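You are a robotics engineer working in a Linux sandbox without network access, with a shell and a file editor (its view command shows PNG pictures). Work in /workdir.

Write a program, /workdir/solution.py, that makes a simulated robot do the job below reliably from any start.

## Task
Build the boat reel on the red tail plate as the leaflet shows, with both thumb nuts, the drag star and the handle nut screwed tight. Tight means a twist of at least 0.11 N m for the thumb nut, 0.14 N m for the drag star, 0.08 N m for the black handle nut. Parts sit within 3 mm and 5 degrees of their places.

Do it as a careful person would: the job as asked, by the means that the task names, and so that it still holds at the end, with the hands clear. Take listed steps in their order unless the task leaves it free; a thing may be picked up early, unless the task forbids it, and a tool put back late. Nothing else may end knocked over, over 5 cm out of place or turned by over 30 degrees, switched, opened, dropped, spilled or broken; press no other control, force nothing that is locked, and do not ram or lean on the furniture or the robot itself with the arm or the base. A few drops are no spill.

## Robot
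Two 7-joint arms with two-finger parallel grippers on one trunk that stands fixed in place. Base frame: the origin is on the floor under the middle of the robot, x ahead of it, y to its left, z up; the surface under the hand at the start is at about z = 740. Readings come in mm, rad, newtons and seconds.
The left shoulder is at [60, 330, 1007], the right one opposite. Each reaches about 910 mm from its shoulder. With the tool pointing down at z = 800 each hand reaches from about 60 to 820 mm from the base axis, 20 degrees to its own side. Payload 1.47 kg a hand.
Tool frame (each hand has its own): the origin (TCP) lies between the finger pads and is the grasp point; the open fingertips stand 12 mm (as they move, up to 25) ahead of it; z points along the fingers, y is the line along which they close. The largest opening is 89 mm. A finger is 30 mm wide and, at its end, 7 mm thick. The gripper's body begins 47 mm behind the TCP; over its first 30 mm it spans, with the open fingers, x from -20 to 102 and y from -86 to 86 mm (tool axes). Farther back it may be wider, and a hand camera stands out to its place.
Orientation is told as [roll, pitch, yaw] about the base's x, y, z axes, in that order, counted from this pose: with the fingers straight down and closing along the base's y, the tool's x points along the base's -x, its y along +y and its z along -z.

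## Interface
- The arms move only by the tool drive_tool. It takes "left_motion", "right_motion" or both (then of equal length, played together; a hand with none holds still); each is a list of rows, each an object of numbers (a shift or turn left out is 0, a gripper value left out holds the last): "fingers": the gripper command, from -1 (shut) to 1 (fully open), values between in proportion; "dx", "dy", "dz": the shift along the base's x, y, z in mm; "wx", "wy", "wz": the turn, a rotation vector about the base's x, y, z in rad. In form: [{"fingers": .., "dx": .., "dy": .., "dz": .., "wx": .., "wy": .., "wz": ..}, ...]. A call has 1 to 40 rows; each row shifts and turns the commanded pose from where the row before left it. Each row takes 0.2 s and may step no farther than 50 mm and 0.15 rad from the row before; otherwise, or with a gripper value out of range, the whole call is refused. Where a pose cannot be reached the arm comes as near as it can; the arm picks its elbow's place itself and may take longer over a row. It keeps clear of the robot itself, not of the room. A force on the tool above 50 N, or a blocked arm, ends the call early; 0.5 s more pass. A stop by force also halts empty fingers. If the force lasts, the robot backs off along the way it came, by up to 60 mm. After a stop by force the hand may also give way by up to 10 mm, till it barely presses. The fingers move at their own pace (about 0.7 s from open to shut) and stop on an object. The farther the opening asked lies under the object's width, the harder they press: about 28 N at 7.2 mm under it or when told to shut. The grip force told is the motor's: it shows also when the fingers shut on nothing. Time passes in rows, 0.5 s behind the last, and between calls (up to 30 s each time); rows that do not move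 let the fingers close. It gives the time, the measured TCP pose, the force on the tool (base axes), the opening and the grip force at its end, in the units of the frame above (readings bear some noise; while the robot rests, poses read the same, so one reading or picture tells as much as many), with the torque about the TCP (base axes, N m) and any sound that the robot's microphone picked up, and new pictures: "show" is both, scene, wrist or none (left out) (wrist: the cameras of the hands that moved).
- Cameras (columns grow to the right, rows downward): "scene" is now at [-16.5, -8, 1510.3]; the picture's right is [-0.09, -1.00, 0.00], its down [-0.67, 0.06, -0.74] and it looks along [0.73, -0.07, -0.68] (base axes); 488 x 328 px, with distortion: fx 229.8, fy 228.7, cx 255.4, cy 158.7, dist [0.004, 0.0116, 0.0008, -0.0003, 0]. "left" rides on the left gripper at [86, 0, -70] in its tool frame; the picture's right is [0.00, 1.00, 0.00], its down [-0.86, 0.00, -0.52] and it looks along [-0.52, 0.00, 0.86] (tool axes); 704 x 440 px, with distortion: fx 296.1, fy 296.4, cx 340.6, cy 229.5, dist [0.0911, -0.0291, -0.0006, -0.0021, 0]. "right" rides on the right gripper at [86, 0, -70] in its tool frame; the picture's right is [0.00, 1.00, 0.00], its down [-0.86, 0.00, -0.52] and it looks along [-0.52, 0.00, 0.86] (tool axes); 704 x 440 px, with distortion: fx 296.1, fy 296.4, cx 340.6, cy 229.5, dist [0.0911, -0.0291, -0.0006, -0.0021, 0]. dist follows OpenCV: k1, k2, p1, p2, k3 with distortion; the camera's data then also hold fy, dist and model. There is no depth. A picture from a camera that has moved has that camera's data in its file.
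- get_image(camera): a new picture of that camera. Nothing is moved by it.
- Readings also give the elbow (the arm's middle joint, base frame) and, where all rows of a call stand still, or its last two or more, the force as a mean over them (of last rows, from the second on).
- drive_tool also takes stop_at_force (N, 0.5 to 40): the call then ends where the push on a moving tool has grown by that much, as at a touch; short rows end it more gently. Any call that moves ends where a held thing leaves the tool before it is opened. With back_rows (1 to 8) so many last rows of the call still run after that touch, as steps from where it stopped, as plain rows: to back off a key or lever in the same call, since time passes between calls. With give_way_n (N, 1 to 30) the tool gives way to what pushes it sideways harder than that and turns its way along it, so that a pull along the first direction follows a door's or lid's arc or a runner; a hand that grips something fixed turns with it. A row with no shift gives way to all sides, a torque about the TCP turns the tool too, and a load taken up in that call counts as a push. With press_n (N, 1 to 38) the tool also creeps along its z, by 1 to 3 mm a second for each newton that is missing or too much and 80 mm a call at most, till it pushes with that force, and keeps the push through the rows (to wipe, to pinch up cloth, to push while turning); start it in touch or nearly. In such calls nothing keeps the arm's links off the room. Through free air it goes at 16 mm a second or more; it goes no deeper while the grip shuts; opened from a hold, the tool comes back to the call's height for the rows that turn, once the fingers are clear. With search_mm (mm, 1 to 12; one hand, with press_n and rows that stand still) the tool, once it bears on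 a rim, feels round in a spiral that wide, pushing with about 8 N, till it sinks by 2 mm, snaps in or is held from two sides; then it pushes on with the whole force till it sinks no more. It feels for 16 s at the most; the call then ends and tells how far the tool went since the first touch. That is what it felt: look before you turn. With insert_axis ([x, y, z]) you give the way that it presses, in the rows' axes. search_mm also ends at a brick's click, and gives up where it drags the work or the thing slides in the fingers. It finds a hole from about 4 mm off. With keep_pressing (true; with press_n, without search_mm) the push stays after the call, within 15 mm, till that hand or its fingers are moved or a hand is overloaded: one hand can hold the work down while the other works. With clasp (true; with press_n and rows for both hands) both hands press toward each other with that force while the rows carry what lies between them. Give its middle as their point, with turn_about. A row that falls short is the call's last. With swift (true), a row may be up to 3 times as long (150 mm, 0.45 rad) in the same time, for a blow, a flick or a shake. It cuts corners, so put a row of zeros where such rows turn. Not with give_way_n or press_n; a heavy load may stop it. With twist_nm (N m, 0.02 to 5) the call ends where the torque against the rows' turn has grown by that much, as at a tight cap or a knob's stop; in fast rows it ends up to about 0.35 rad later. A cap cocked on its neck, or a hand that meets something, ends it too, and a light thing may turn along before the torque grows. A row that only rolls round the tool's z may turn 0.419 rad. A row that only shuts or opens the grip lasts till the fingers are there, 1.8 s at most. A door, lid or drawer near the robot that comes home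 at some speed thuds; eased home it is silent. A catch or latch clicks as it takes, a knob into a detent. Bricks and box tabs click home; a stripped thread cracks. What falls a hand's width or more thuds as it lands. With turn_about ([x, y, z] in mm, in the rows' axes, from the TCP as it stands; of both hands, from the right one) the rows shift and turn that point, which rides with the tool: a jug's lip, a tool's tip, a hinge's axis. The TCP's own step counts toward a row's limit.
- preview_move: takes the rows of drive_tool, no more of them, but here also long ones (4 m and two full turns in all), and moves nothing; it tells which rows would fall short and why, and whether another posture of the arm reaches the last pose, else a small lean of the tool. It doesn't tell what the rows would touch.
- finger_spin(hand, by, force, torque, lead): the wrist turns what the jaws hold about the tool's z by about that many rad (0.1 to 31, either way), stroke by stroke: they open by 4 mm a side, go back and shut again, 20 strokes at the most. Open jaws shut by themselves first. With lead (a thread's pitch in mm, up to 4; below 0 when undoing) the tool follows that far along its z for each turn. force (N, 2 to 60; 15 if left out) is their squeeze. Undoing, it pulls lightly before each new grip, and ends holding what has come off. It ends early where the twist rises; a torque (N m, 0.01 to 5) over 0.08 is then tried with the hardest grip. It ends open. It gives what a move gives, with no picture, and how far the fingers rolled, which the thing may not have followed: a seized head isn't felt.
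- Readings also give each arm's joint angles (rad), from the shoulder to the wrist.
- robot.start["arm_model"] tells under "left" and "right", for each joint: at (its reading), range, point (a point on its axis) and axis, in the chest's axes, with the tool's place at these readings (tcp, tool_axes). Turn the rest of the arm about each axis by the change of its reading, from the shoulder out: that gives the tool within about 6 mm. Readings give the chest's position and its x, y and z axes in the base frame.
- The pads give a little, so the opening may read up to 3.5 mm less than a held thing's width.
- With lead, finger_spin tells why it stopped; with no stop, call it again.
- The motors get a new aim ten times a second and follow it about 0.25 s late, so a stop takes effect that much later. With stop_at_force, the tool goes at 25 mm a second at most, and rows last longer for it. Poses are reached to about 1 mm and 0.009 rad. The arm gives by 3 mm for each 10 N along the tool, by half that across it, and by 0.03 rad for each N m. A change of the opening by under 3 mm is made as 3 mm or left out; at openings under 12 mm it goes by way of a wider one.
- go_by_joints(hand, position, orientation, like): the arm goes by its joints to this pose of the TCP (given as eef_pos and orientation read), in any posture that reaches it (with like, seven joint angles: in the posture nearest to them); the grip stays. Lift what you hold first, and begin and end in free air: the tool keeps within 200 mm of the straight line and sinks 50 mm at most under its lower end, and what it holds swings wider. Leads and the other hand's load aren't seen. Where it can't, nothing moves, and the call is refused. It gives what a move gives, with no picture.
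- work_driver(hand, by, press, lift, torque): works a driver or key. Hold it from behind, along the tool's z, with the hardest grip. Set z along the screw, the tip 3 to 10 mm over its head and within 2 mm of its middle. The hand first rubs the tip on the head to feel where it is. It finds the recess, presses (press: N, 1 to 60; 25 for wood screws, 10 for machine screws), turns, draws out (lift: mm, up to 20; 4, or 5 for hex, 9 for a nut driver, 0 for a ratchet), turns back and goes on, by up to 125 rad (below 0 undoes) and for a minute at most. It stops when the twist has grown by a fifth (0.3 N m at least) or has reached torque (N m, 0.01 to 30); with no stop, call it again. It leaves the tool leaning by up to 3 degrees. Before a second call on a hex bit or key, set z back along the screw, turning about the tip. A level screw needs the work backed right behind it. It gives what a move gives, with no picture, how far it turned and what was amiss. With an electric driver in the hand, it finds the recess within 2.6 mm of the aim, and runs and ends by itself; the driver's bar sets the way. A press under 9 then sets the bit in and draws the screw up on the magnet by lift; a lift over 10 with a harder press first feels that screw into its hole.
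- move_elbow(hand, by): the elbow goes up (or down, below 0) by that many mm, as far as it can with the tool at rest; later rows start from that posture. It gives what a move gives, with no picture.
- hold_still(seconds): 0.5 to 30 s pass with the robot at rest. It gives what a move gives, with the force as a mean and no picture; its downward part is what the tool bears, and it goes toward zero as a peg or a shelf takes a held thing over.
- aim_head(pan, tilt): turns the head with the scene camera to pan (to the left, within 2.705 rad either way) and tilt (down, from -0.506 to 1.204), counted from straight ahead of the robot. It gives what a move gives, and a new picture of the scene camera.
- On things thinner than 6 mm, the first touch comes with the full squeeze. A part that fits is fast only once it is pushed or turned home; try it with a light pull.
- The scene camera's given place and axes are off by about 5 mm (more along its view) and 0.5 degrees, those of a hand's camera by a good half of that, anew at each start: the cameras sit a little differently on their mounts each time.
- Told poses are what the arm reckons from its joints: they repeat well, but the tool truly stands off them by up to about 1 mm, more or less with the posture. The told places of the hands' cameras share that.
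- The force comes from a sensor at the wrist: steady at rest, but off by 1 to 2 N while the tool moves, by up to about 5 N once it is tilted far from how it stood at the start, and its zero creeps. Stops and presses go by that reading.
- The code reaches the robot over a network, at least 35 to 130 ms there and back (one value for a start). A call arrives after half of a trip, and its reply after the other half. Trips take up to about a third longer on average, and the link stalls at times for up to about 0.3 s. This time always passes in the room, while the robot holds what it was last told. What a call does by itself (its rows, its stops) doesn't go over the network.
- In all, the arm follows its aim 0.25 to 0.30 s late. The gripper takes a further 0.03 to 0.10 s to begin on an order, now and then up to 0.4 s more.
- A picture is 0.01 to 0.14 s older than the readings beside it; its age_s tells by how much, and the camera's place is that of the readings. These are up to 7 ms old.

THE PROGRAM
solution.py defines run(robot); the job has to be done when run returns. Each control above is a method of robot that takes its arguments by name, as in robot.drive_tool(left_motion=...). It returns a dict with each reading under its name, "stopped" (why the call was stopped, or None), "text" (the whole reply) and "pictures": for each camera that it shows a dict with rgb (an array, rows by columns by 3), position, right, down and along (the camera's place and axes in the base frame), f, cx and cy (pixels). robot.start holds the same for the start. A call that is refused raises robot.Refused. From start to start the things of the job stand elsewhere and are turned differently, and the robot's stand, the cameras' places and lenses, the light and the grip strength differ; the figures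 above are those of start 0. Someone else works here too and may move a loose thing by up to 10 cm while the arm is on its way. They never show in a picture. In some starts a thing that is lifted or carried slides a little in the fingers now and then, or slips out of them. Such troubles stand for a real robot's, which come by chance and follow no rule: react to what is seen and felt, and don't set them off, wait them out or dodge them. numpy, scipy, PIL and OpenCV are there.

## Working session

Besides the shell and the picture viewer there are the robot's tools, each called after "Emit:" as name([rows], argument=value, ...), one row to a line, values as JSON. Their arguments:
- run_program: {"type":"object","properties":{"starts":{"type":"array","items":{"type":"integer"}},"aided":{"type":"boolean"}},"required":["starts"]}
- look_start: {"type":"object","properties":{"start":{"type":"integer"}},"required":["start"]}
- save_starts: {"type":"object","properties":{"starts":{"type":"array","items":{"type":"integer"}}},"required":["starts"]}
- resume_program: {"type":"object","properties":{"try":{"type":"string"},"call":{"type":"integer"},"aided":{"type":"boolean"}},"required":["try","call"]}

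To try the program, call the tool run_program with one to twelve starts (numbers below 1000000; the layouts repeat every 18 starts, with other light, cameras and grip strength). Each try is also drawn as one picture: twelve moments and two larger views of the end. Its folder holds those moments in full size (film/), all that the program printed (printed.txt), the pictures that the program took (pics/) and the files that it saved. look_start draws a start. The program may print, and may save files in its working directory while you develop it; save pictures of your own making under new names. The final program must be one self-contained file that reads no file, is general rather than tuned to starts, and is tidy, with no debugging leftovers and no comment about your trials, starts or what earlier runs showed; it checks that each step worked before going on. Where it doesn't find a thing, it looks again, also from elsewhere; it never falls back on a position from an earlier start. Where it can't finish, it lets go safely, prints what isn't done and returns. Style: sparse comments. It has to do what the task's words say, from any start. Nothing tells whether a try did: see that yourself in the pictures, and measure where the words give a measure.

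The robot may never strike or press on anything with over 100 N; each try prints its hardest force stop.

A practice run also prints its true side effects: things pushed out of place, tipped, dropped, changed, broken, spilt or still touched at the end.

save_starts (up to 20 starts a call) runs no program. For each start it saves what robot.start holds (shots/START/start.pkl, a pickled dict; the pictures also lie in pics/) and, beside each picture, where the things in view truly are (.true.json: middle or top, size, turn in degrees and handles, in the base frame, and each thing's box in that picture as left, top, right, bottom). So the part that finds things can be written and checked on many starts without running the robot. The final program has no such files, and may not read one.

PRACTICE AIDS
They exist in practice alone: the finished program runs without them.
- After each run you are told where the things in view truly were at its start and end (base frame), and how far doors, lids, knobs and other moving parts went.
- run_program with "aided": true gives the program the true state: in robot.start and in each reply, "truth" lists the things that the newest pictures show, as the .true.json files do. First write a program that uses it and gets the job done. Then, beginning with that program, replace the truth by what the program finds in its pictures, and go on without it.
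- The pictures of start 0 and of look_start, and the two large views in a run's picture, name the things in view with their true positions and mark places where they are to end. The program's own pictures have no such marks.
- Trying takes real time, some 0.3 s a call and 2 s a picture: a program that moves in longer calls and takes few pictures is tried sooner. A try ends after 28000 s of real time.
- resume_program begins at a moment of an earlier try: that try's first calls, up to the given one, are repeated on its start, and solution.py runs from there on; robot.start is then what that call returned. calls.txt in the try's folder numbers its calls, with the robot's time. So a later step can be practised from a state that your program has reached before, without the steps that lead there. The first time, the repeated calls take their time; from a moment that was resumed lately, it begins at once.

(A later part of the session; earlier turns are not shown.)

```bash
cd /workdir; sed -n 131,400p alltrue.txt | sed -E 's/ \[[0-9]+, [0-9]+, [0-9]+\] yaw/ yaw/; s/  +/ /g; s/\.0//g'
```

```text
 reel foot [503, 236, 762] yaw -118 tilt 0 [740, 784] 
 steel pinion [765, -146, 746] yaw -125 tilt 0 [740, 752] 
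 tail plate [640, -106, 797] yaw -90 tilt 0 [752, 842] 
 thumb nut [603, -527, 745] yaw -114 tilt 0 [740, 750] 
 thumb nut [683, -218, 757] yaw 57 tilt 0 [752, 761] 
 yellow spool [505, -153, 761] yaw 161 tilt 0 [740, 782] 
== start 8 [407.4, 345.6, 1078.6] [454.5, -86.8, 1020.6] [0.1, 0.1, 1007.1] [0.131, 0.88]
 black drag washer [542, -40, 760] yaw -90 tilt 0 [759, 762] 
 black handle nut [460, 0, 748] yaw 35 tilt 0 [740, 755] 
 brass main gear [707, 276, 756] yaw 30 tilt 0 [752, 760] 
 brass spacer [554, -317, 750] yaw -151 tilt 0 [740, 761] 
 bridge plate [656, 420, 794] yaw -90 tilt 0 [760, 829] 
 crank handle [645, -245, 769] yaw -90 tilt 0 [752, 786] 
 drag star [790, -299, 744] yaw 74 tilt 0 [740, 749] 
 drive board [610, -145, 751] yaw -90 tilt 0 [740, 763] 
 frame pillar [685, 95, 762] yaw -114 tilt 0 [740, 784] 
 frame pillar [731, 183, 762] yaw 127 tilt 0 [740, 784] 
 red side cover [752, -183, 761] yaw -91 tilt 8 [740, 783] 
 reel foot [476, 449, 762] yaw 165 tilt 0 [740, 784] 
 steel pinion [482, 544, 746] yaw 20 tilt 0 [740, 752] 
 thumb nut [468, -153, 745] yaw 175 tilt 0 [740, 750] 
 thumb nut [730, 95, 745] yaw 55 tilt 0 [740, 750] 
 yellow spool [547, 512, 761] yaw 87 tilt 0 [740, 782] 
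== start 9 [373.9, 117.6, 1081.2] [400.7, -230.5, 1091.3] [0, -0, 1006.9] [-0.133, 0.679]
 black drag washer [642, -190, 760] yaw -90 tilt 0 [759, 762] 
 black handle nut [578, -330, 748] yaw -170 tilt 164 [737, 759] 
 brass main gear [813, -96, 744] yaw -55 tilt 0 [740, 748] 
 brass spacer [549, -192, 750] yaw 47 tilt 0 [740, 761] 
 bridge plate [756, 270, 794] yaw -90 tilt 0 [760, 829] 
 crank handle [745, -395, 769] yaw -90 tilt 0 [752, 786] 
 drag star [914, -300, 744] yaw -82 tilt 0 [740, 749] 
 frame pillar [706, 94, 774] yaw -178 tilt 0 [752, 796] 
 frame pillar [719, 38, 762] yaw 88 tilt 0 [740, 784] 
 red side cover [754, -217, 767] yaw -90 tilt 0 [752, 782] 
 reel foot [625, 262, 774] yaw 45 tilt 0 [752, 796] 
 steel pinion [705, 427, 746] yaw -46 tilt 0 [740, 752] 
 thumb nut [681, -488, 745] yaw 115 tilt 0 [740, 750] 
 thumb nut [724, -439, 749] yaw -175 tilt 90 [738, 759] 
 yellow spool [551, 94, 761] yaw -42 tilt 0 [740, 782] 
== start 10 [428.5, 175, 1010.7] [542.7, -264, 1002.3] [0.1, 0, 1007.1] [-012, 0.89]
 black drag washer [542, -190, 760] yaw -90 tilt 0 [759, 762] 
 black handle nut [477, -237, 748] yaw -173 tilt 0 [740, 755] 
 brass main gear [666, 404, 744] yaw -28 tilt 0 [740, 748] 
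 brass spacer [693, -330, 762] yaw -31 tilt 0 [752, 773] 
 bridge plate [656, 270, 794] yaw -90 tilt 0 [760, 829] 
 crank handle [645, -395, 769] yaw -90 tilt 0 [752, 786] 
 drag star [704, -461, 744] yaw -14 tilt 0 [740, 749] 
 drive board [610, -295, 751] yaw -90 tilt 0 [740, 763] 
 frame pillar [473, 296, 762] yaw 140 tilt 0 [740, 784] 
 frame pillar [498, 349, 762] yaw 126 tilt 0 [740, 784] 
 red side cover [635, -199, 767] yaw -172 tilt 0 [752, 782] 
 reel foot [622, 140, 774] yaw -149 tilt 0 [752, 796] 
 steel pinion [429, 125, 746] yaw 166 tilt 0 [740, 752] 
 thumb nut [560, -346, 757] yaw -79 tilt 0 [752, 761] 
 thumb nut [582, -481, 745] yaw -81 tilt 0 [740, 750] 
 yellow spool [443, 51, 761] yaw 59 tilt 0 [740, 782] 
== start 11 [461.2, 194.2, 993.6] [415.9, -203.2, 1090.8] [-0.1, -0, 1006.9] [-0.255, 0.792]
 black drag washer [542, -190, 760] yaw -90 tilt 0 [759, 762] 
 black handle nut [669, -344, 760] yaw -63 tilt 0 [752, 767] 
 brass main gear [437, 150, 744] yaw -137 tilt 0 [740, 748] 
 brass spacer [486, -136, 750] yaw 98 tilt 0 [740, 761] 
 bridge plate [656, 270, 794] yaw -90 tilt 0 [760, 829] 
 crank handle [645, -395, 769] yaw -90 tilt 0 [752, 786] 
 drag star [496, -304, 750] yaw 96 tilt 17 [737, 763] 
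 frame board [610, 195, 758] yaw -90 tilt 0 [740, 776] 
 frame pillar [465, 317, 762] yaw 52 tilt 0 [740, 784] 
 frame pillar [726, 200, 762] yaw -107 tilt 0 [740, 784] 
 red side cover [570, -488, 755] yaw -56 tilt 0 [740, 770] 
 reel foot [551, 311, 774] yaw 83 tilt 0 [752, 796] 
 steel pinion [746, -17, 746] yaw -45 tilt 0 [740, 752] 
 thumb nut [404, -182, 745] yaw -14 tilt 0 [740, 750] 
 thumb nut [611, -250, 757] yaw 91 tilt 0 [752, 761] 
 yellow spool [613, 87, 773] yaw -19 tilt 0 [752, 794] 
== start 12 [434.5, 159.1, 1041.5] [414.3, -205.9, 1082.8] [-0.1, -0.1, 1007] [-0.188, 0.888]
 black drag washer [592, -240, 760] yaw -90 tilt 0 [759, 762] 
 black handle nut [790, -456, 748] yaw -112 tilt 0 [740, 755] 
 brass main gear [492, 211, 744] yaw -31 tilt 0 [740, 748] 
 brass spacer [780, -340, 750] yaw -161 tilt 0 [740, 761] 
 bridge plate [723, 208, 794] yaw -90 tilt 0 [760, 829] 
 crank handle [695, -445, 769] yaw -90 tilt 0 [752, 786] 
 drag star [499, -150, 744] yaw -17 tilt 0 [740, 749] 
 frame board [677, 133, 758] yaw -90 tilt 0 [740, 776] 
 frame pillar [686, 56, 774] yaw 86 tilt 0 [752, 796] 
 frame pillar [707, 13, 774] yaw -93 tilt 0 [752, 796] 
 red side cover [715, -243, 767] yaw 92 tilt 0 [752, 782] 
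 reel foot [618, 29, 774] yaw -153 tilt 0 [752, 796] 
 steel pinion [516, 3, 746] yaw 119 tilt 0 [740, 752] 
 thumb nut [506, -59, 745] yaw -180 tilt 0 [740, 750] 
 thumb nut [541, -373, 745] yaw 97 tilt 0 [740, 750] 
 yellow spool [545, 74, 761] yaw 169 tilt 0 [740, 782] 
== start 13 [440, 143.1, 1016.4] [420.8, -190.8, 1020.8] [-0, -0.1, 1007] [-042, 0.869]
 black drag washer [542, -190, 760] yaw -90 tilt 0 [759, 762] 
 black handle nut [625, -499, 748] yaw 57 tilt 0 [740, 755] 
 brass main gear [456, 243, 744] yaw -5 tilt 0 [740, 748] 
 brass spacer [469, -259, 750] yaw -146 tilt 0 [740, 761] 
 bridge plate [662, 265, 794] yaw -89 tilt 0 [760, 829] 
 crank handle [645, -395, 769] yaw -90 tilt 0 [752, 786] 
 drag star [675, -333, 756] yaw 11 tilt 0 [752, 761] 
 frame board [618, 189, 758] yaw -89 tilt 0 [740, 776] 
 frame pillar [466, 107, 762] yaw -180 tilt 0 [740, 784] 
 frame pillar [481, -99, 762] yaw 10 tilt 0 [740, 784] 
 red side cover [654, -217, 767] yaw -90 tilt 0 [752, 782] 
 reel foot [490, 35, 748] yaw -78 tilt 90 [740, 757] 
 steel pinion [744, 22, 746] yaw 134 tilt 0 [740, 752] 
 thumb nut [464, -322, 745] yaw 162 tilt 0 [740, 750] 
 thumb nut [811, -329, 745] yaw -176 tilt 0 [740, 750] 
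 yellow spool [599, 66, 773] yaw 90 tilt 0 [752, 794] 
== start 14 [469.3, 250.8, 993.6] [439, -146.2, 1049] [-0.1, -0.1, 1007.1] [-07, 0.878]
 black drag washer [542, -190, 760] yaw -90 tilt 0 [759, 762] 
 black handle nut [544, -452, 748] yaw -143 tilt 0 [740, 755] 
 brass main gear [745, 129, 744] yaw 162 tilt 0 [740, 748] 
 brass spacer [483, -322, 749] yaw -93 tilt 105 [733, 766] 
 bridge plate [656, 270, 794] yaw -90 tilt 0 [760, 829] 
 crank handle [645, -395, 769] yaw -90 tilt 0 [752, 786] 
 drag star [726, -39, 744] yaw -128 tilt 0 [740, 749] 
 frame board [610, 195, 758] yaw -90 tilt 0 [740, 776] 
 frame pillar [656, 348, 762] yaw 55 tilt 0 [740, 784] 
 frame pillar [682, 142, 774] yaw 163 tilt 0 [752, 796] 
 red side cover [654, -217, 767] yaw -90 tilt 0 [752, 782] 
 reel foot [550, 359, 762] yaw -2 tilt 0 [740, 784] 
 steel pinion [740, 229, 746] yaw -19 tilt 0 [740, 752] 
 thumb nut [481, -109, 745] yaw -135 tilt 0 [740, 750] 
 thumb nut [754, -294, 745] yaw 166 tilt 0 [740, 750] 
 yellow spool [461, 114, 761] yaw -10 tilt 0 [740, 782] 
== start 15 [368.5, 132.9, 1074.4] [424.2, -184.8, 1007.5] [0, -0, 1006.9] [-066, 0.902]
 black drag washer [594, -34, 760] yaw -88 tilt 0 [759, 762] 
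 black handle nut [532, -152, 748] yaw -145 tilt 0 [740, 755] 
 brass main gear [769, 72, 744] yaw -43 tilt 0 [740, 748] 
 brass spacer [655, -340, 750] yaw 70 tilt 0 [740, 761] 
 bridge plate [728, 424, 794] yaw -94 tilt 0 [760, 829] 
 crank handle [703, -236, 769] yaw -88 tilt 0 [752, 786] 
 drag star [424, 2, 744] yaw 104 tilt 0 [740, 749] 
 drive board [665, -137, 751] yaw -88 tilt 0 [740, 763] 
 frame pillar [528, 275, 762] yaw 180 tilt 0 [740, 784] 
 frame pillar [660, 495, 762] yaw 89 tilt 0 [740, 784] 
 red side cover [559, -303, 761] yaw -8 tilt 8 [738, 785] 
 reel foot [498, 210, 762] yaw -133 tilt 0 [740, 784] 
 steel pinion [686, 196, 746] yaw -173 tilt 0 [740, 752] 
 thumb nut [696, -75, 757] yaw 58 tilt 0 [752, 761] 
 thumb nut [709, -38, 757] yaw 139 tilt 0 [752, 761] 
 yellow spool [510, 45, 761] yaw -164 tilt 0 [740, 782] 
== start 16 [368.2, 280, 1102.7] [497.6, 2, 1065.3] [0.1, 0.1, 1007] [0.236, 0.885]
 black drag washer [542, -40, 760] yaw -90 tilt 0 [759, 762] 
 black handle nut [497, -335, 748] yaw -99 tilt 0 [740, 755] 
 brass main gear [821, 361, 744] yaw 89 tilt 0 [740, 748] 
 brass spacer [707, 145, 750] yaw 178 tilt 0 [740, 761] 
 bridge plate [656, 420, 794] yaw -90 tilt 0 [760, 829] 
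 crank handle [645, -245, 769] yaw -90 tilt 0 [752, 786] 
 drag star [718, -183, 754] yaw -132 tilt 23 [735, 772] 
 frame pillar [474, 208, 762] yaw 142 tilt 0 [740, 784] 
 frame pillar [580, 305, 774] yaw 14 tilt 0 [752, 796] 
 red side cover [671, -50, 767] yaw 92 tilt 0 [752, 782] 
 reel foot [474, 318, 762] yaw -90 tilt 0 [740, 784] 
 steel pinion [663, 235, 758] yaw 155 tilt 0 [752, 764] 
 tail plate [590, 94, 797] yaw -90 tilt 0 [752, 842] 
 thumb nut [469, -94, 745] yaw -172 tilt 0 [740, 750] 
 thumb nut [486, 163, 745] yaw -136 tilt 0 [740, 750] 
 yellow spool [524, 524, 761] yaw -121 tilt 0 [740, 782] 
== start 17 [423.9, 185.2, 1016.7] [377.5, -103.3, 1070.7] [0.1, -0.1, 1007.2] [-0.126, 0.895]
 black drag washer [542, -190, 760] yaw -90 tilt 0 [759, 762] 
 black handle nut [454, -150, 748] yaw 7 tilt 0 [740, 755] 
 brass main gear [686, 67, 754] yaw 131 tilt 44 [736, 772] 
 brass spacer [721, -40, 750] yaw 37 tilt 0 [740, 761] 
 bridge plate [656, 280, 794] yaw -88 tilt 0 [760, 829] 
 crank handle [645, -395, 769] yaw -90 tilt 0 [752, 786] 
 drag star [394, -450, 744] yaw 124 tilt 0 [740, 749] 
 frame board [612, 203, 758] yaw -88 tilt 0 [740, 776] 
 frame pillar [553, 60, 762] yaw 41 tilt 0 [740, 784] 
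 frame pillar [743, 316, 762] yaw -89 tilt 0 [740, 784] 
 red side cover [681, -179, 765] yaw 93 tilt 13 [736, 795] 
 reel foot [501, 334, 762] yaw 160 tilt 0 [740, 784] 
 steel pinion [678, 116, 758] yaw 121 tilt 0 [752, 764] 
 thumb nut [463, -99, 745] yaw 72 tilt 0 [740, 750] 
 thumb nut [796, -335, 745] yaw 63 tilt 0 [740, 750] 
 yellow spool [475, 168, 761] yaw -164 tilt 0 [740, 782] 
```

```bash
mkdir -p /workdir/dev; cd /workdir; cat > solution.py <<'EOF'
import numpy as np, pickle, os, time
from scipy.spatial.transform import Rotation as Rot
R0=np.diag([-1.,1,-1])
def run(robot):
    print(os.getcwd(), os.listdir('.'))
    print([a for a in dir(robot) if not a.startswith('__')])
    st={'r':robot.start}
    log=[]
    def pose(h):
        r=st['r']
        return np.array(r[h+'_eef_pos']), Rot.from_euler('xyz',r[h+'_orientation']).as_matrix()@R0
    def move(h,p,R,show='wrist',f=None):
        p0,Ra=pose(h)
        d=np.array(p)-p0; w=Rot.from_matrix(R@Ra.T).as_rotvec()
        n=int(max(1,np.ceil(np.linalg.norm(d)/45),np.ceil(np.linalg.norm(w)/0.14)))
        rows=[dict(dx=d[0]/n,dy=d[1]/n,dz=d[2]/n,wx=w[0]/n,wy=w[1]/n,wz=w[2]/n) for i in range(n)]
        t=time.time()
        r=robot.drive_tool(**{h+'_motion':rows,'show':show})
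        st['r']=r
        print(r['text']); print(list(r.keys()))
        log.append(r)
        return r
    def ori(pitch=0,yaw=0,roll=0):
        return Rot.from_euler('xyz',[roll,pitch,yaw]).as_matrix()@R0
    move('left',[450,330,1050],ori(),show='none')
    move('right',[700,-20,1000],ori(-0.7))
    move('right',[790,-20,950],ori(-0.7))
    move('right',[790,110,950],ori(-0.7))
    move('right',[790,110,900],ori(-0.7))
    move('right',[790,-20,900],ori(-0.7))
    move('right',[690,44,900],ori(0))
    move('right',[720,44,880],ori(0))
    move('right',[740,-150,860],ori(0))
    move('right',[740,-300,860],ori(0))
    move('right',[500,-300,1000],ori(0),show='none')
    move('left',[740,350,880],ori(0))
    move('left',[660,150,840],ori(0))
    move('left',[450,330,1050],ori(),show='both')
    pickle.dump(log,open('log.pkl','wb'))
EOF
```

```text
(no output)
```

Emit:
run_program(starts=[0], aided=true)

```text
start 0: the program ran to its end; ended at 27 s after 14 calls; force stops 0; side effects: none; picture: runs/003_start0/film.png
truly, at the start (base frame, mm): yellow spool middle [559.0, 186.0, 761.0], turned 78.0 degrees; frame pillar middle [847.0, 340.0, 762.0], turned -47.0 degrees; frame pillar middle [782.0, 122.0, 762.0], turned -158.0 degrees; reel foot middle [648.0, 147.0, 752.0], turned -90.0 degrees; bridge plate middle [756.0, 370.0, 794.0], turned -90.0 degrees; steel pinion middle [640.0, 487.0, 746.0], turned -13.0 degrees; brass main gear middle [582.0, 319.0, 744.0], turned 66.0 degrees; black drag washer middle [642.0, -90.0, 760.0], turned -90.0 degrees; brass spacer middle [756.0, -202.0, 762.0], turned 32.0 degrees; red side cover middle [754.0, -117.0, 767.0], turned -90.0 degrees; crank handle middle [745.0, -295.0, 769.0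], turned -90.0 degrees; thumb nut middle [721.0, -374.0, 745.0], turned -134.0 degrees; thumb nut middle [576.0, -126.0, 745.0], turned 38.0 degrees; drag star middle [546.0, -1.0, 744.0], turned 81.0 degrees; black handle nut middle [668.0, -327.0, 760.0], turned 148.0 degrees; drive board middle [710.0, -195.0, 751.0], turned -90.0 degrees
truly, at the end (base frame, mm): yellow spool middle [559.0, 186.0, 761.0], turned 78.0 degrees; frame pillar middle [847.0, 340.0, 762.0], turned -47.0 degrees; frame pillar middle [782.0, 122.0, 762.0], turned -158.0 degrees; reel foot middle [648.0, 147.0, 752.0], turned -90.0 degrees; bridge plate middle [756.0, 370.0, 794.0], turned -90.0 degrees; steel pinion middle [640.0, 487.0, 746.0], turned -13.0 degrees; brass main gear middle [582.0, 319.0, 744.0], turned 66.0 degrees; black drag washer middle [642.0, -90.0, 760.0], turned -90.0 degrees; brass spacer middle [756.0, -202.0, 762.0], turned 32.0 degrees; red side cover middle [754.0, -117.0, 767.0], turned -90.0 degrees; crank handle middle [745.0, -295.0, 769.0], turned -90.0 degrees; thumb nut middle [721.0, -374.0, 745.0], turned -134.0 degrees; thumb nut middle [576.0, -126.0, 745.0], turned 38.0 degrees; drag star middle [546.0, -1.0, 744.0], turned 81.0 degrees; black handle nut middle [668.0, -327.0, 760.0], turned 148.0 degrees; drive board middle [710.0, -195.0, 751.0], turned -90.0 degrees
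orce: [0.5, 0.8, -0.1]
left_wrist_torque: [-0.09, 0.06, 0.0]
left_gripper_width: 88.8
left_gripper_force: 0.0
left_joint angles: [2.81, -0.874, -2.243, 1.452, -0.721, 1.159, -2.457]
left_elbow: [306.0, 370.9, 1170.0]
right_eef_pos: [500.0, -300.6, 1001.2]
right_orientation: [0.002, 0.002, 0.002]
right_wrist_force: [0.1, 0.0, 0.1]
right_wrist_torque: [0.0, -0.01, 0.01]
right_gripper_width: 88.8
right_gripper_force: 0.1
right_joint angles: [-1.436, 0.801, 1.894, 2.011, -0.75, 1.48, -2.477]
right_elbow: [136.2, -520.9, 1223.1]
left joints allow a turn about the tool's z of: [0.698, -5.585]
chest position: [0.1, 0.1, 1007.1]
chest axes: [[1.0, 0.0, 0.0], [0.0, 1.0, -0.0001], [0.0, 0.0001, 1.0]]
head pan, tilt: [-0.093, 0.742]
['stopped', 'text', 't', 'left_eef_pos', 'left_orientation', 'left_wrist_force', 'left_wrist_torque', 'left_gripper_width', 'left_gripper_force', 'left_joint angles', 'left_elbow', 'right_eef_pos', 'right_orientation', 'right_wrist_force', 'right_wrist_torque', 'right_gripper_width', 'right_gripper_force', 'right_joint angles', 'right_elbow', "left joints allow a turn about the tool's z of", 'chest position', 'chest axes', 'head pan, tilt', 'truth', 'pictures']
t: 27.4
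left_eef_pos: [449.4, 328.7, 1049.5]
left_orientation: [-0.007, 0.004, -0.007]
left_wrist_force: [0.4, 0.5, 0.0]
left_wrist_torque: [-0.08, 0.06, -0.01]
left_gripper_width: 88.8
left_gripper_force: 0.1
left_joint angles: [1.232, -0.616, -0.942, 2.084, -0.482, 1.466, -2.704]
left_elbow: [52.0, 480.0, 1264.0]
right_eef_pos: [500.2, -300.3, 1001.1]
right_orientation: [0.004, 0.002, 0.002]
right_wrist_force: [-0.1, 0.2, -0.2]
right_wrist_torque: [-0.03, -0.02, 0.0]
right_gripper_width: 88.8
right_gripper_force: 0.0
right_joint angles: [-1.436, 0.801, 1.894, 2.011, -0.75, 1.48, -2.477]
right_elbow: [136.0, -519.9, 1222.9]
left joints allow a turn about the tool's z of: [1.047, -6.109]
chest position: [0.1, -0.0, 1007.1]
chest axes: [[1.0, 0.0002, 0.0], [-0.0002, 1.0, 0.0], [0.0, 0.0, 1.0]]
head pan, tilt: [-0.093, 0.742]
['stopped', 'text', 't', 'left_eef_pos', 'left_orientation', 'left_wrist_force', 'left_wrist_torque', 'left_gripper_width', 'left_gripper_force', 'left_joint angles', 'left_elbow', 'right_eef_pos', 'right_orientation', 'right_wrist_force', 'right_wrist_torque', 'right_gripper_width', 'right_gripper_force', 'right_joint angles', 'right_elbow', "left joints allow a turn about the tool's z of", 'chest position', 'chest axes', 'head pan, tilt', 'truth', 'pictures']
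```

```bash
cd /workdir; ls -R runs/003_start0; head -c 2500 runs/003_start0/printed.txt; cat runs/003_start0/calls.txt | cut -c1-200; ls
```

```text
runs/003_start0:
calls.txt
film
film.png
log.pkl
pics
printed.txt
solution.py

runs/003_start0/film:
00_0s.png
01_6s.png
02_6s.png
03_12s.png
04_12s.png
05_18s.png
06_18s.png
07_23s.png
08_23s.png
09_27s.png
10_27s.png
11_27s.png

runs/003_start0/pics:
000_left.json
000_left.png
000_right.json
000_right.png
000_scene.json
000_scene.png
002_right.json
002_right.png
003_right.json
003_right.png
005_right.json
005_right.png
006_right.json
006_right.png
007_right.json
007_right.png
008_right.json
008_right.png
010_right.json
010_right.png
011_right.json
011_right.png
012_right.json
012_right.png
015_left.json
015_left.png
017_left.json
017_left.png
018_left.json
018_left.png
018_scene.json
018_scene.png
/workdir/runs/003_start0 ['.link', 'solution.py', 'printed.txt', 'pics']
['Refused', '_answer', '_n', 'start']
t: 2.0
left_eef_pos: [450.0, 329.0, 1050.2]
left_orientation: [0.0, 0.002, 0.002]
left_wrist_force: [0.1, 0.1, -0.2]
left_wrist_torque: [-0.01, 0.01, -0.01]
left_gripper_width: 88.8
left_gripper_force: 0.0
left_joint angles: [0.56, -0.344, -0.473, 2.107, -0.159, 1.349, -2.993]
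left_elbow: [26.0, 379.0, 1299.0]
right_eef_pos: [444.2, -129.0, 999.2]
right_orientation: [0.0, 0.0, 0.002]
right_wrist_force: [0.1, 0.0, 0.1]
right_wrist_torque: [0.0, 0.02, 0.0]
right_gripper_width: 88.8
right_gripper_force: 0.0
right_joint angles: [0.82, -0.147, -0.319, 2.1, -0.049, 1.182, -2.62]
right_elbow: [77.2, -336.1, 1303.8]
left joints allow a turn about the tool's z of: [1.047, -6.283]
chest position: [0.1, -0.0, 1007.1]
chest axes: [[1.0, 0.0, 0.0], [0.0, 1.0, 0.0], [0.0, 0.0, 1.0]]
head pan, tilt: [-0.093, 0.742]
['stopped', 'text', 't', 'left_eef_pos', 'left_orientation', 'left_wrist_force', 'left_wrist_torque', 'left_gripper_width', 'left_gripper_force', 'left_joint angles', 'left_elbow', 'right_eef_pos', 'right_orientation', 'right_wrist_force', 'right_wrist_torque', 'right_gripper_width', 'right_gripper_force', 'right_joint angles', 'right_elbow', "left joints allow a turn about the tool's z of", 'chest position', 'chest axes', 'head pan, tilt', 'truth', 'pictures']
t: 4.8
left_eef_pos: [450.0, 329.0, 1050.2]
left_orientation: [0.0, 0.002, 0.002]
left_wrist_force: [0.1, -0.1, 0.4]
left_wrist_torque: [0.02, 0.02, 0.0]
left_gripper_width: 88.8
left_gripper_force: 0.0
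left_joint angles: [0.56, -0.344, -0.473, 2.105, -0.159, 1.349, -2.993]
left_elbow: [26.0, 379.0, 1299.0]
right_eef_pos: [699.7, -20.1, 1000.1]
right_orientation: [0.0, -0.7, 0.0]
right_wrist_force: [0.3, 0.3, 0.3]
right_wrist_torque: [-0.04, 0.06, -0.03]
right_gripper_width: 88.8
right_gripper_force: 0.1
right_joint angles: [0.836, 0.463, -0.398, 1.635, -0.349, 0.482, -2.351]
right_elbow: [192.1, -214.7, 1248.1]
right joints allow a turn about the tool's z of: [6.283, -0.873]
chest position: [0.1, -0.0, 1007.1]
chest axes: [[1.0, 0.0, 0.0], [0.0, 1.0, 0.0], [0.0, 0.0, 1.0]]
head pan, tilt: [-0.093, 0.742]
['stopped', 'text', 't', 'left_eef_pos', 'left_orientation', 'left_wrist_force', 'left_wrist_torque', 'left_gripper_width', 'left_gripper_force', 'left_joint angles', 'left_elbow', 'right_eef_pos', 'right_orientation', 'right_wrist_force', 'right_wrist_torque', 'right_gripper_width', 'right_gr1 2.0 s drive_tool
2 4.8 s drive_tool
3 6.2 s drive_tool
4 7.6 s drive_tool
5 8.6 s drive_tool
6 10.1 s drive_tool
7 11.9 s drive_tool
8 13.6 s drive_tool
9 15.4 s drive_tool
10 17.6 s drive_tool
11 20.8 s drive_tool
12 23.4 s drive_tool
13 25.0 s drive_tool
14 27.4 s drive_tool
alltrue.txt
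dev
pics
runs
shots
solution.py
start0
```

View /workdir/runs/003_start0/film.png

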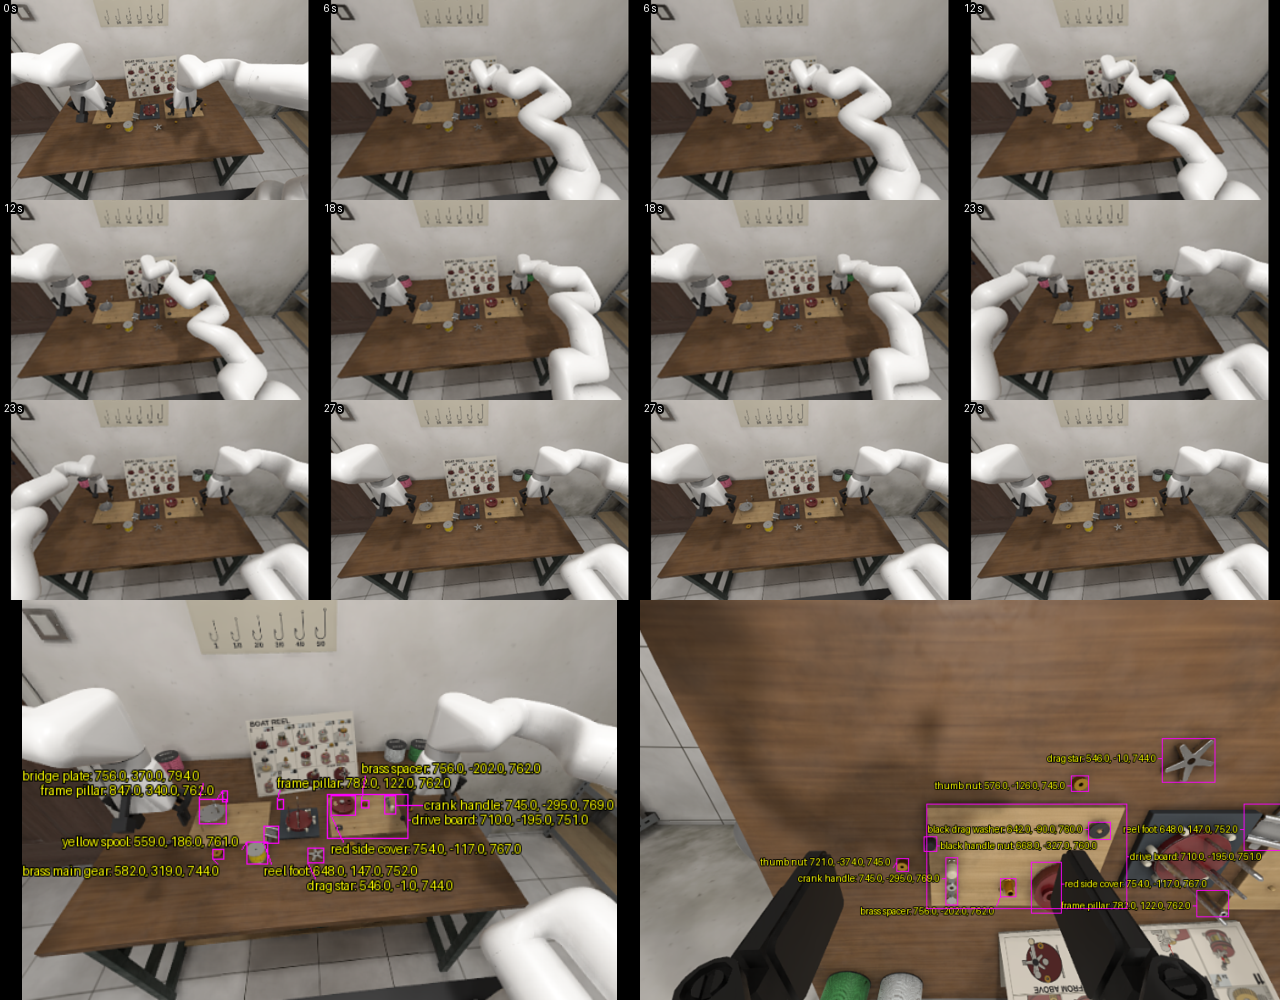

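```bash
cd /workdir; mkdir -p v; cat > dev/up.py <<'EOF'
import sys,cv2
# up.py in out scale [x0 y0 x1 y1]  (rotates 180; crop in rotated coordinates)
im=cv2.imread(sys.argv[1]); im=cv2.rotate(im,cv2.ROTATE_180)
if len(sys.argv)>4:
    x0,y0,x1,y1=map(int,sys.argv[4:8]); im=im[y0:y1,x0:x1]
s=float(sys.argv[3])
cv2.imwrite(sys.argv[2],cv2.resize(im,None,fx=s,fy=s,interpolation=cv2.INTER_CUBIC))
EOF
for n in 002 003 005 006 007; do python3 dev/up.py runs/003_start0/pics/${n}_right.png v/l$n.png 2; done
```

```text
(no output)
```

View /workdir/v/l003.png

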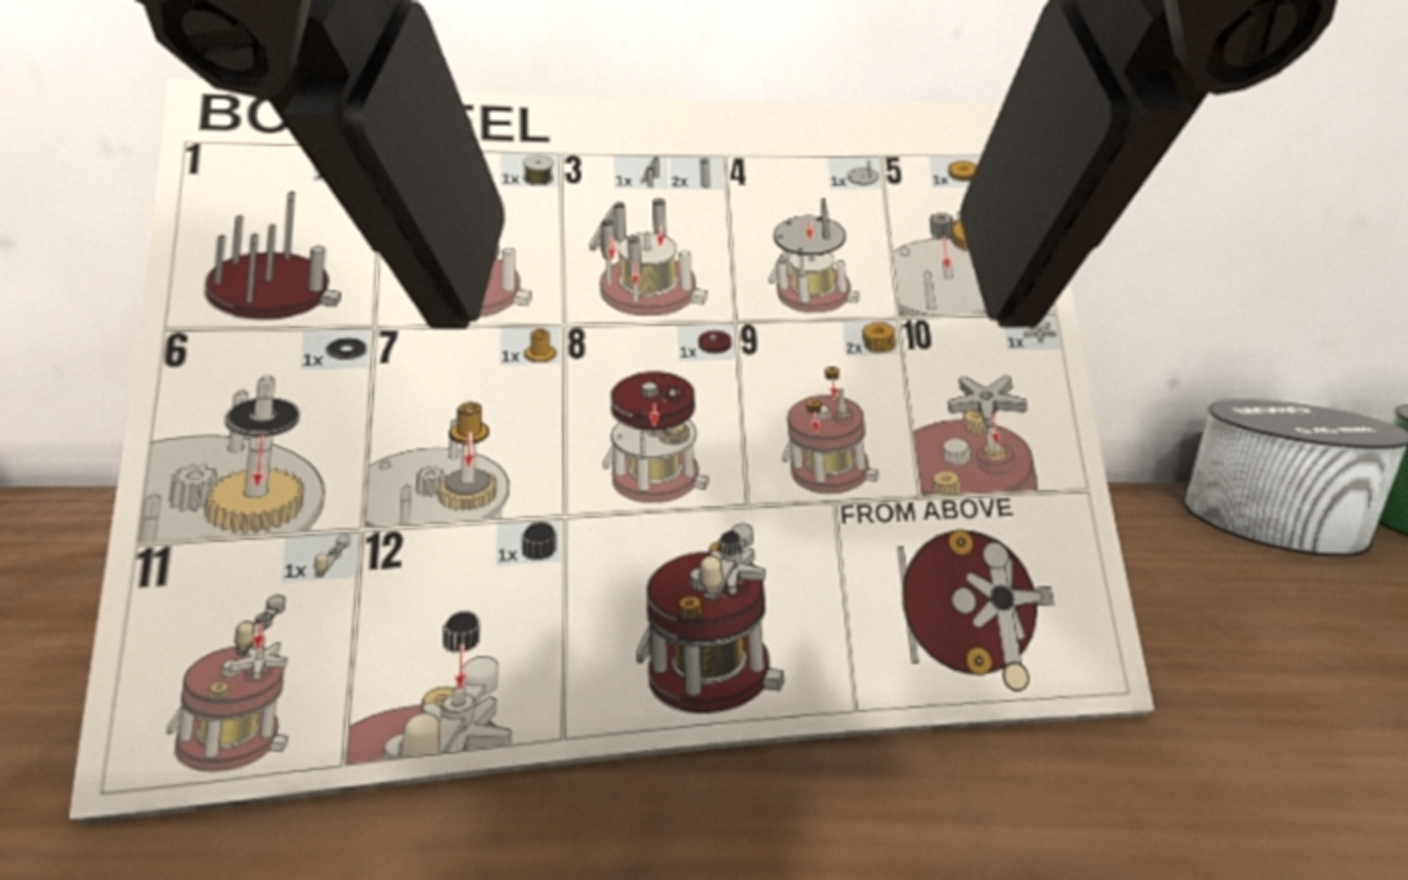

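View /workdir/v/l005.png

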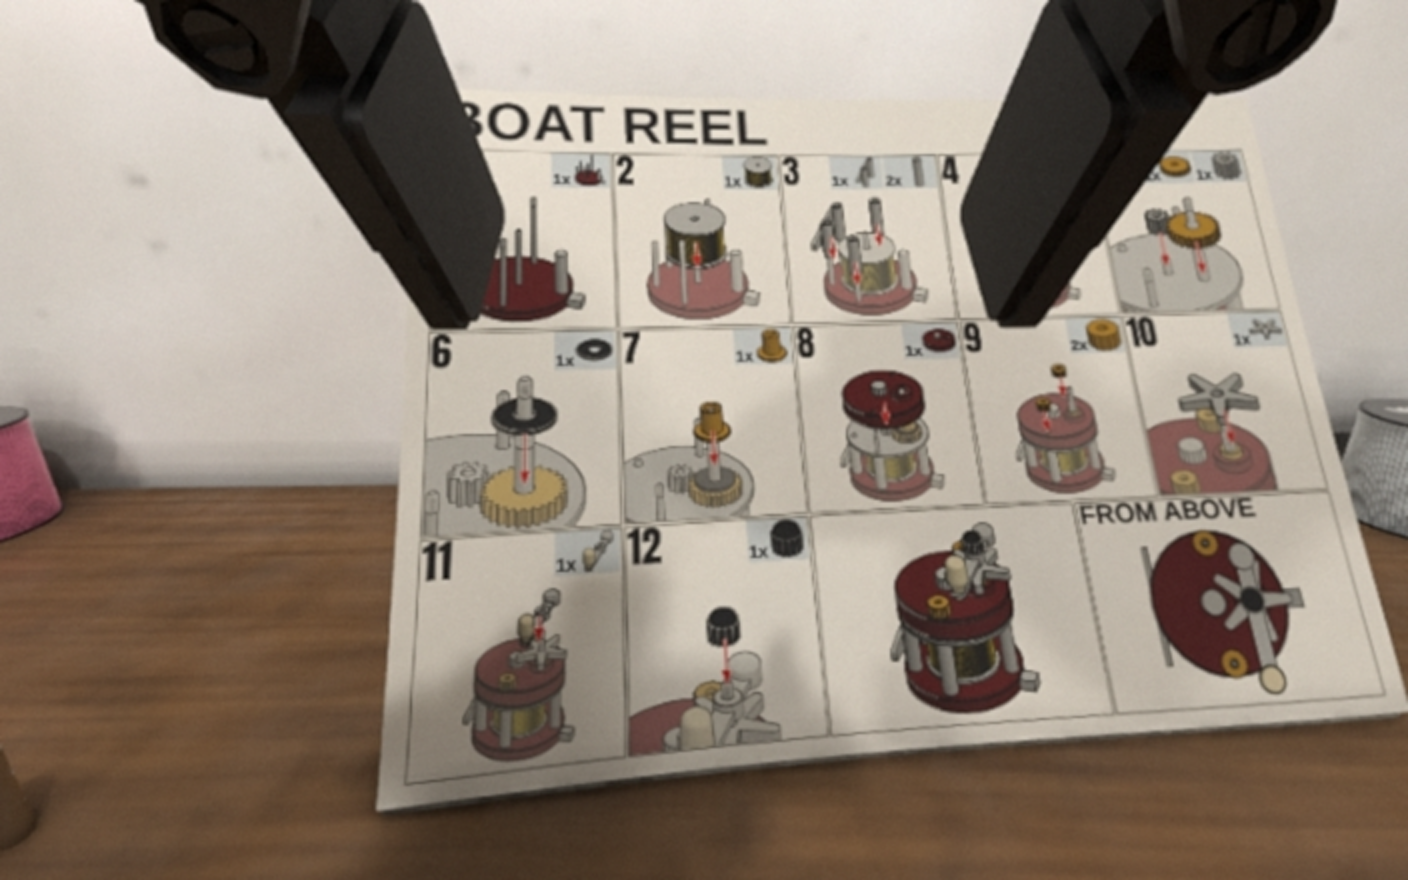

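```bash
cd /workdir; python3 dev/up.py runs/003_start0/pics/008_right.png v/a.png 2;python3 dev/up.py runs/003_start0/pics/010_right.png v/b.png 2; python3 dev/up.py runs/003_start0/pics/011_right.png v/c.png 2; python3 dev/up.py runs/003_start0/pics/015_left.png v/d.png 2; python3 dev/up.py runs/003_start0/pics/017_left.png v/e.png 2
```

```text
(no output)
```

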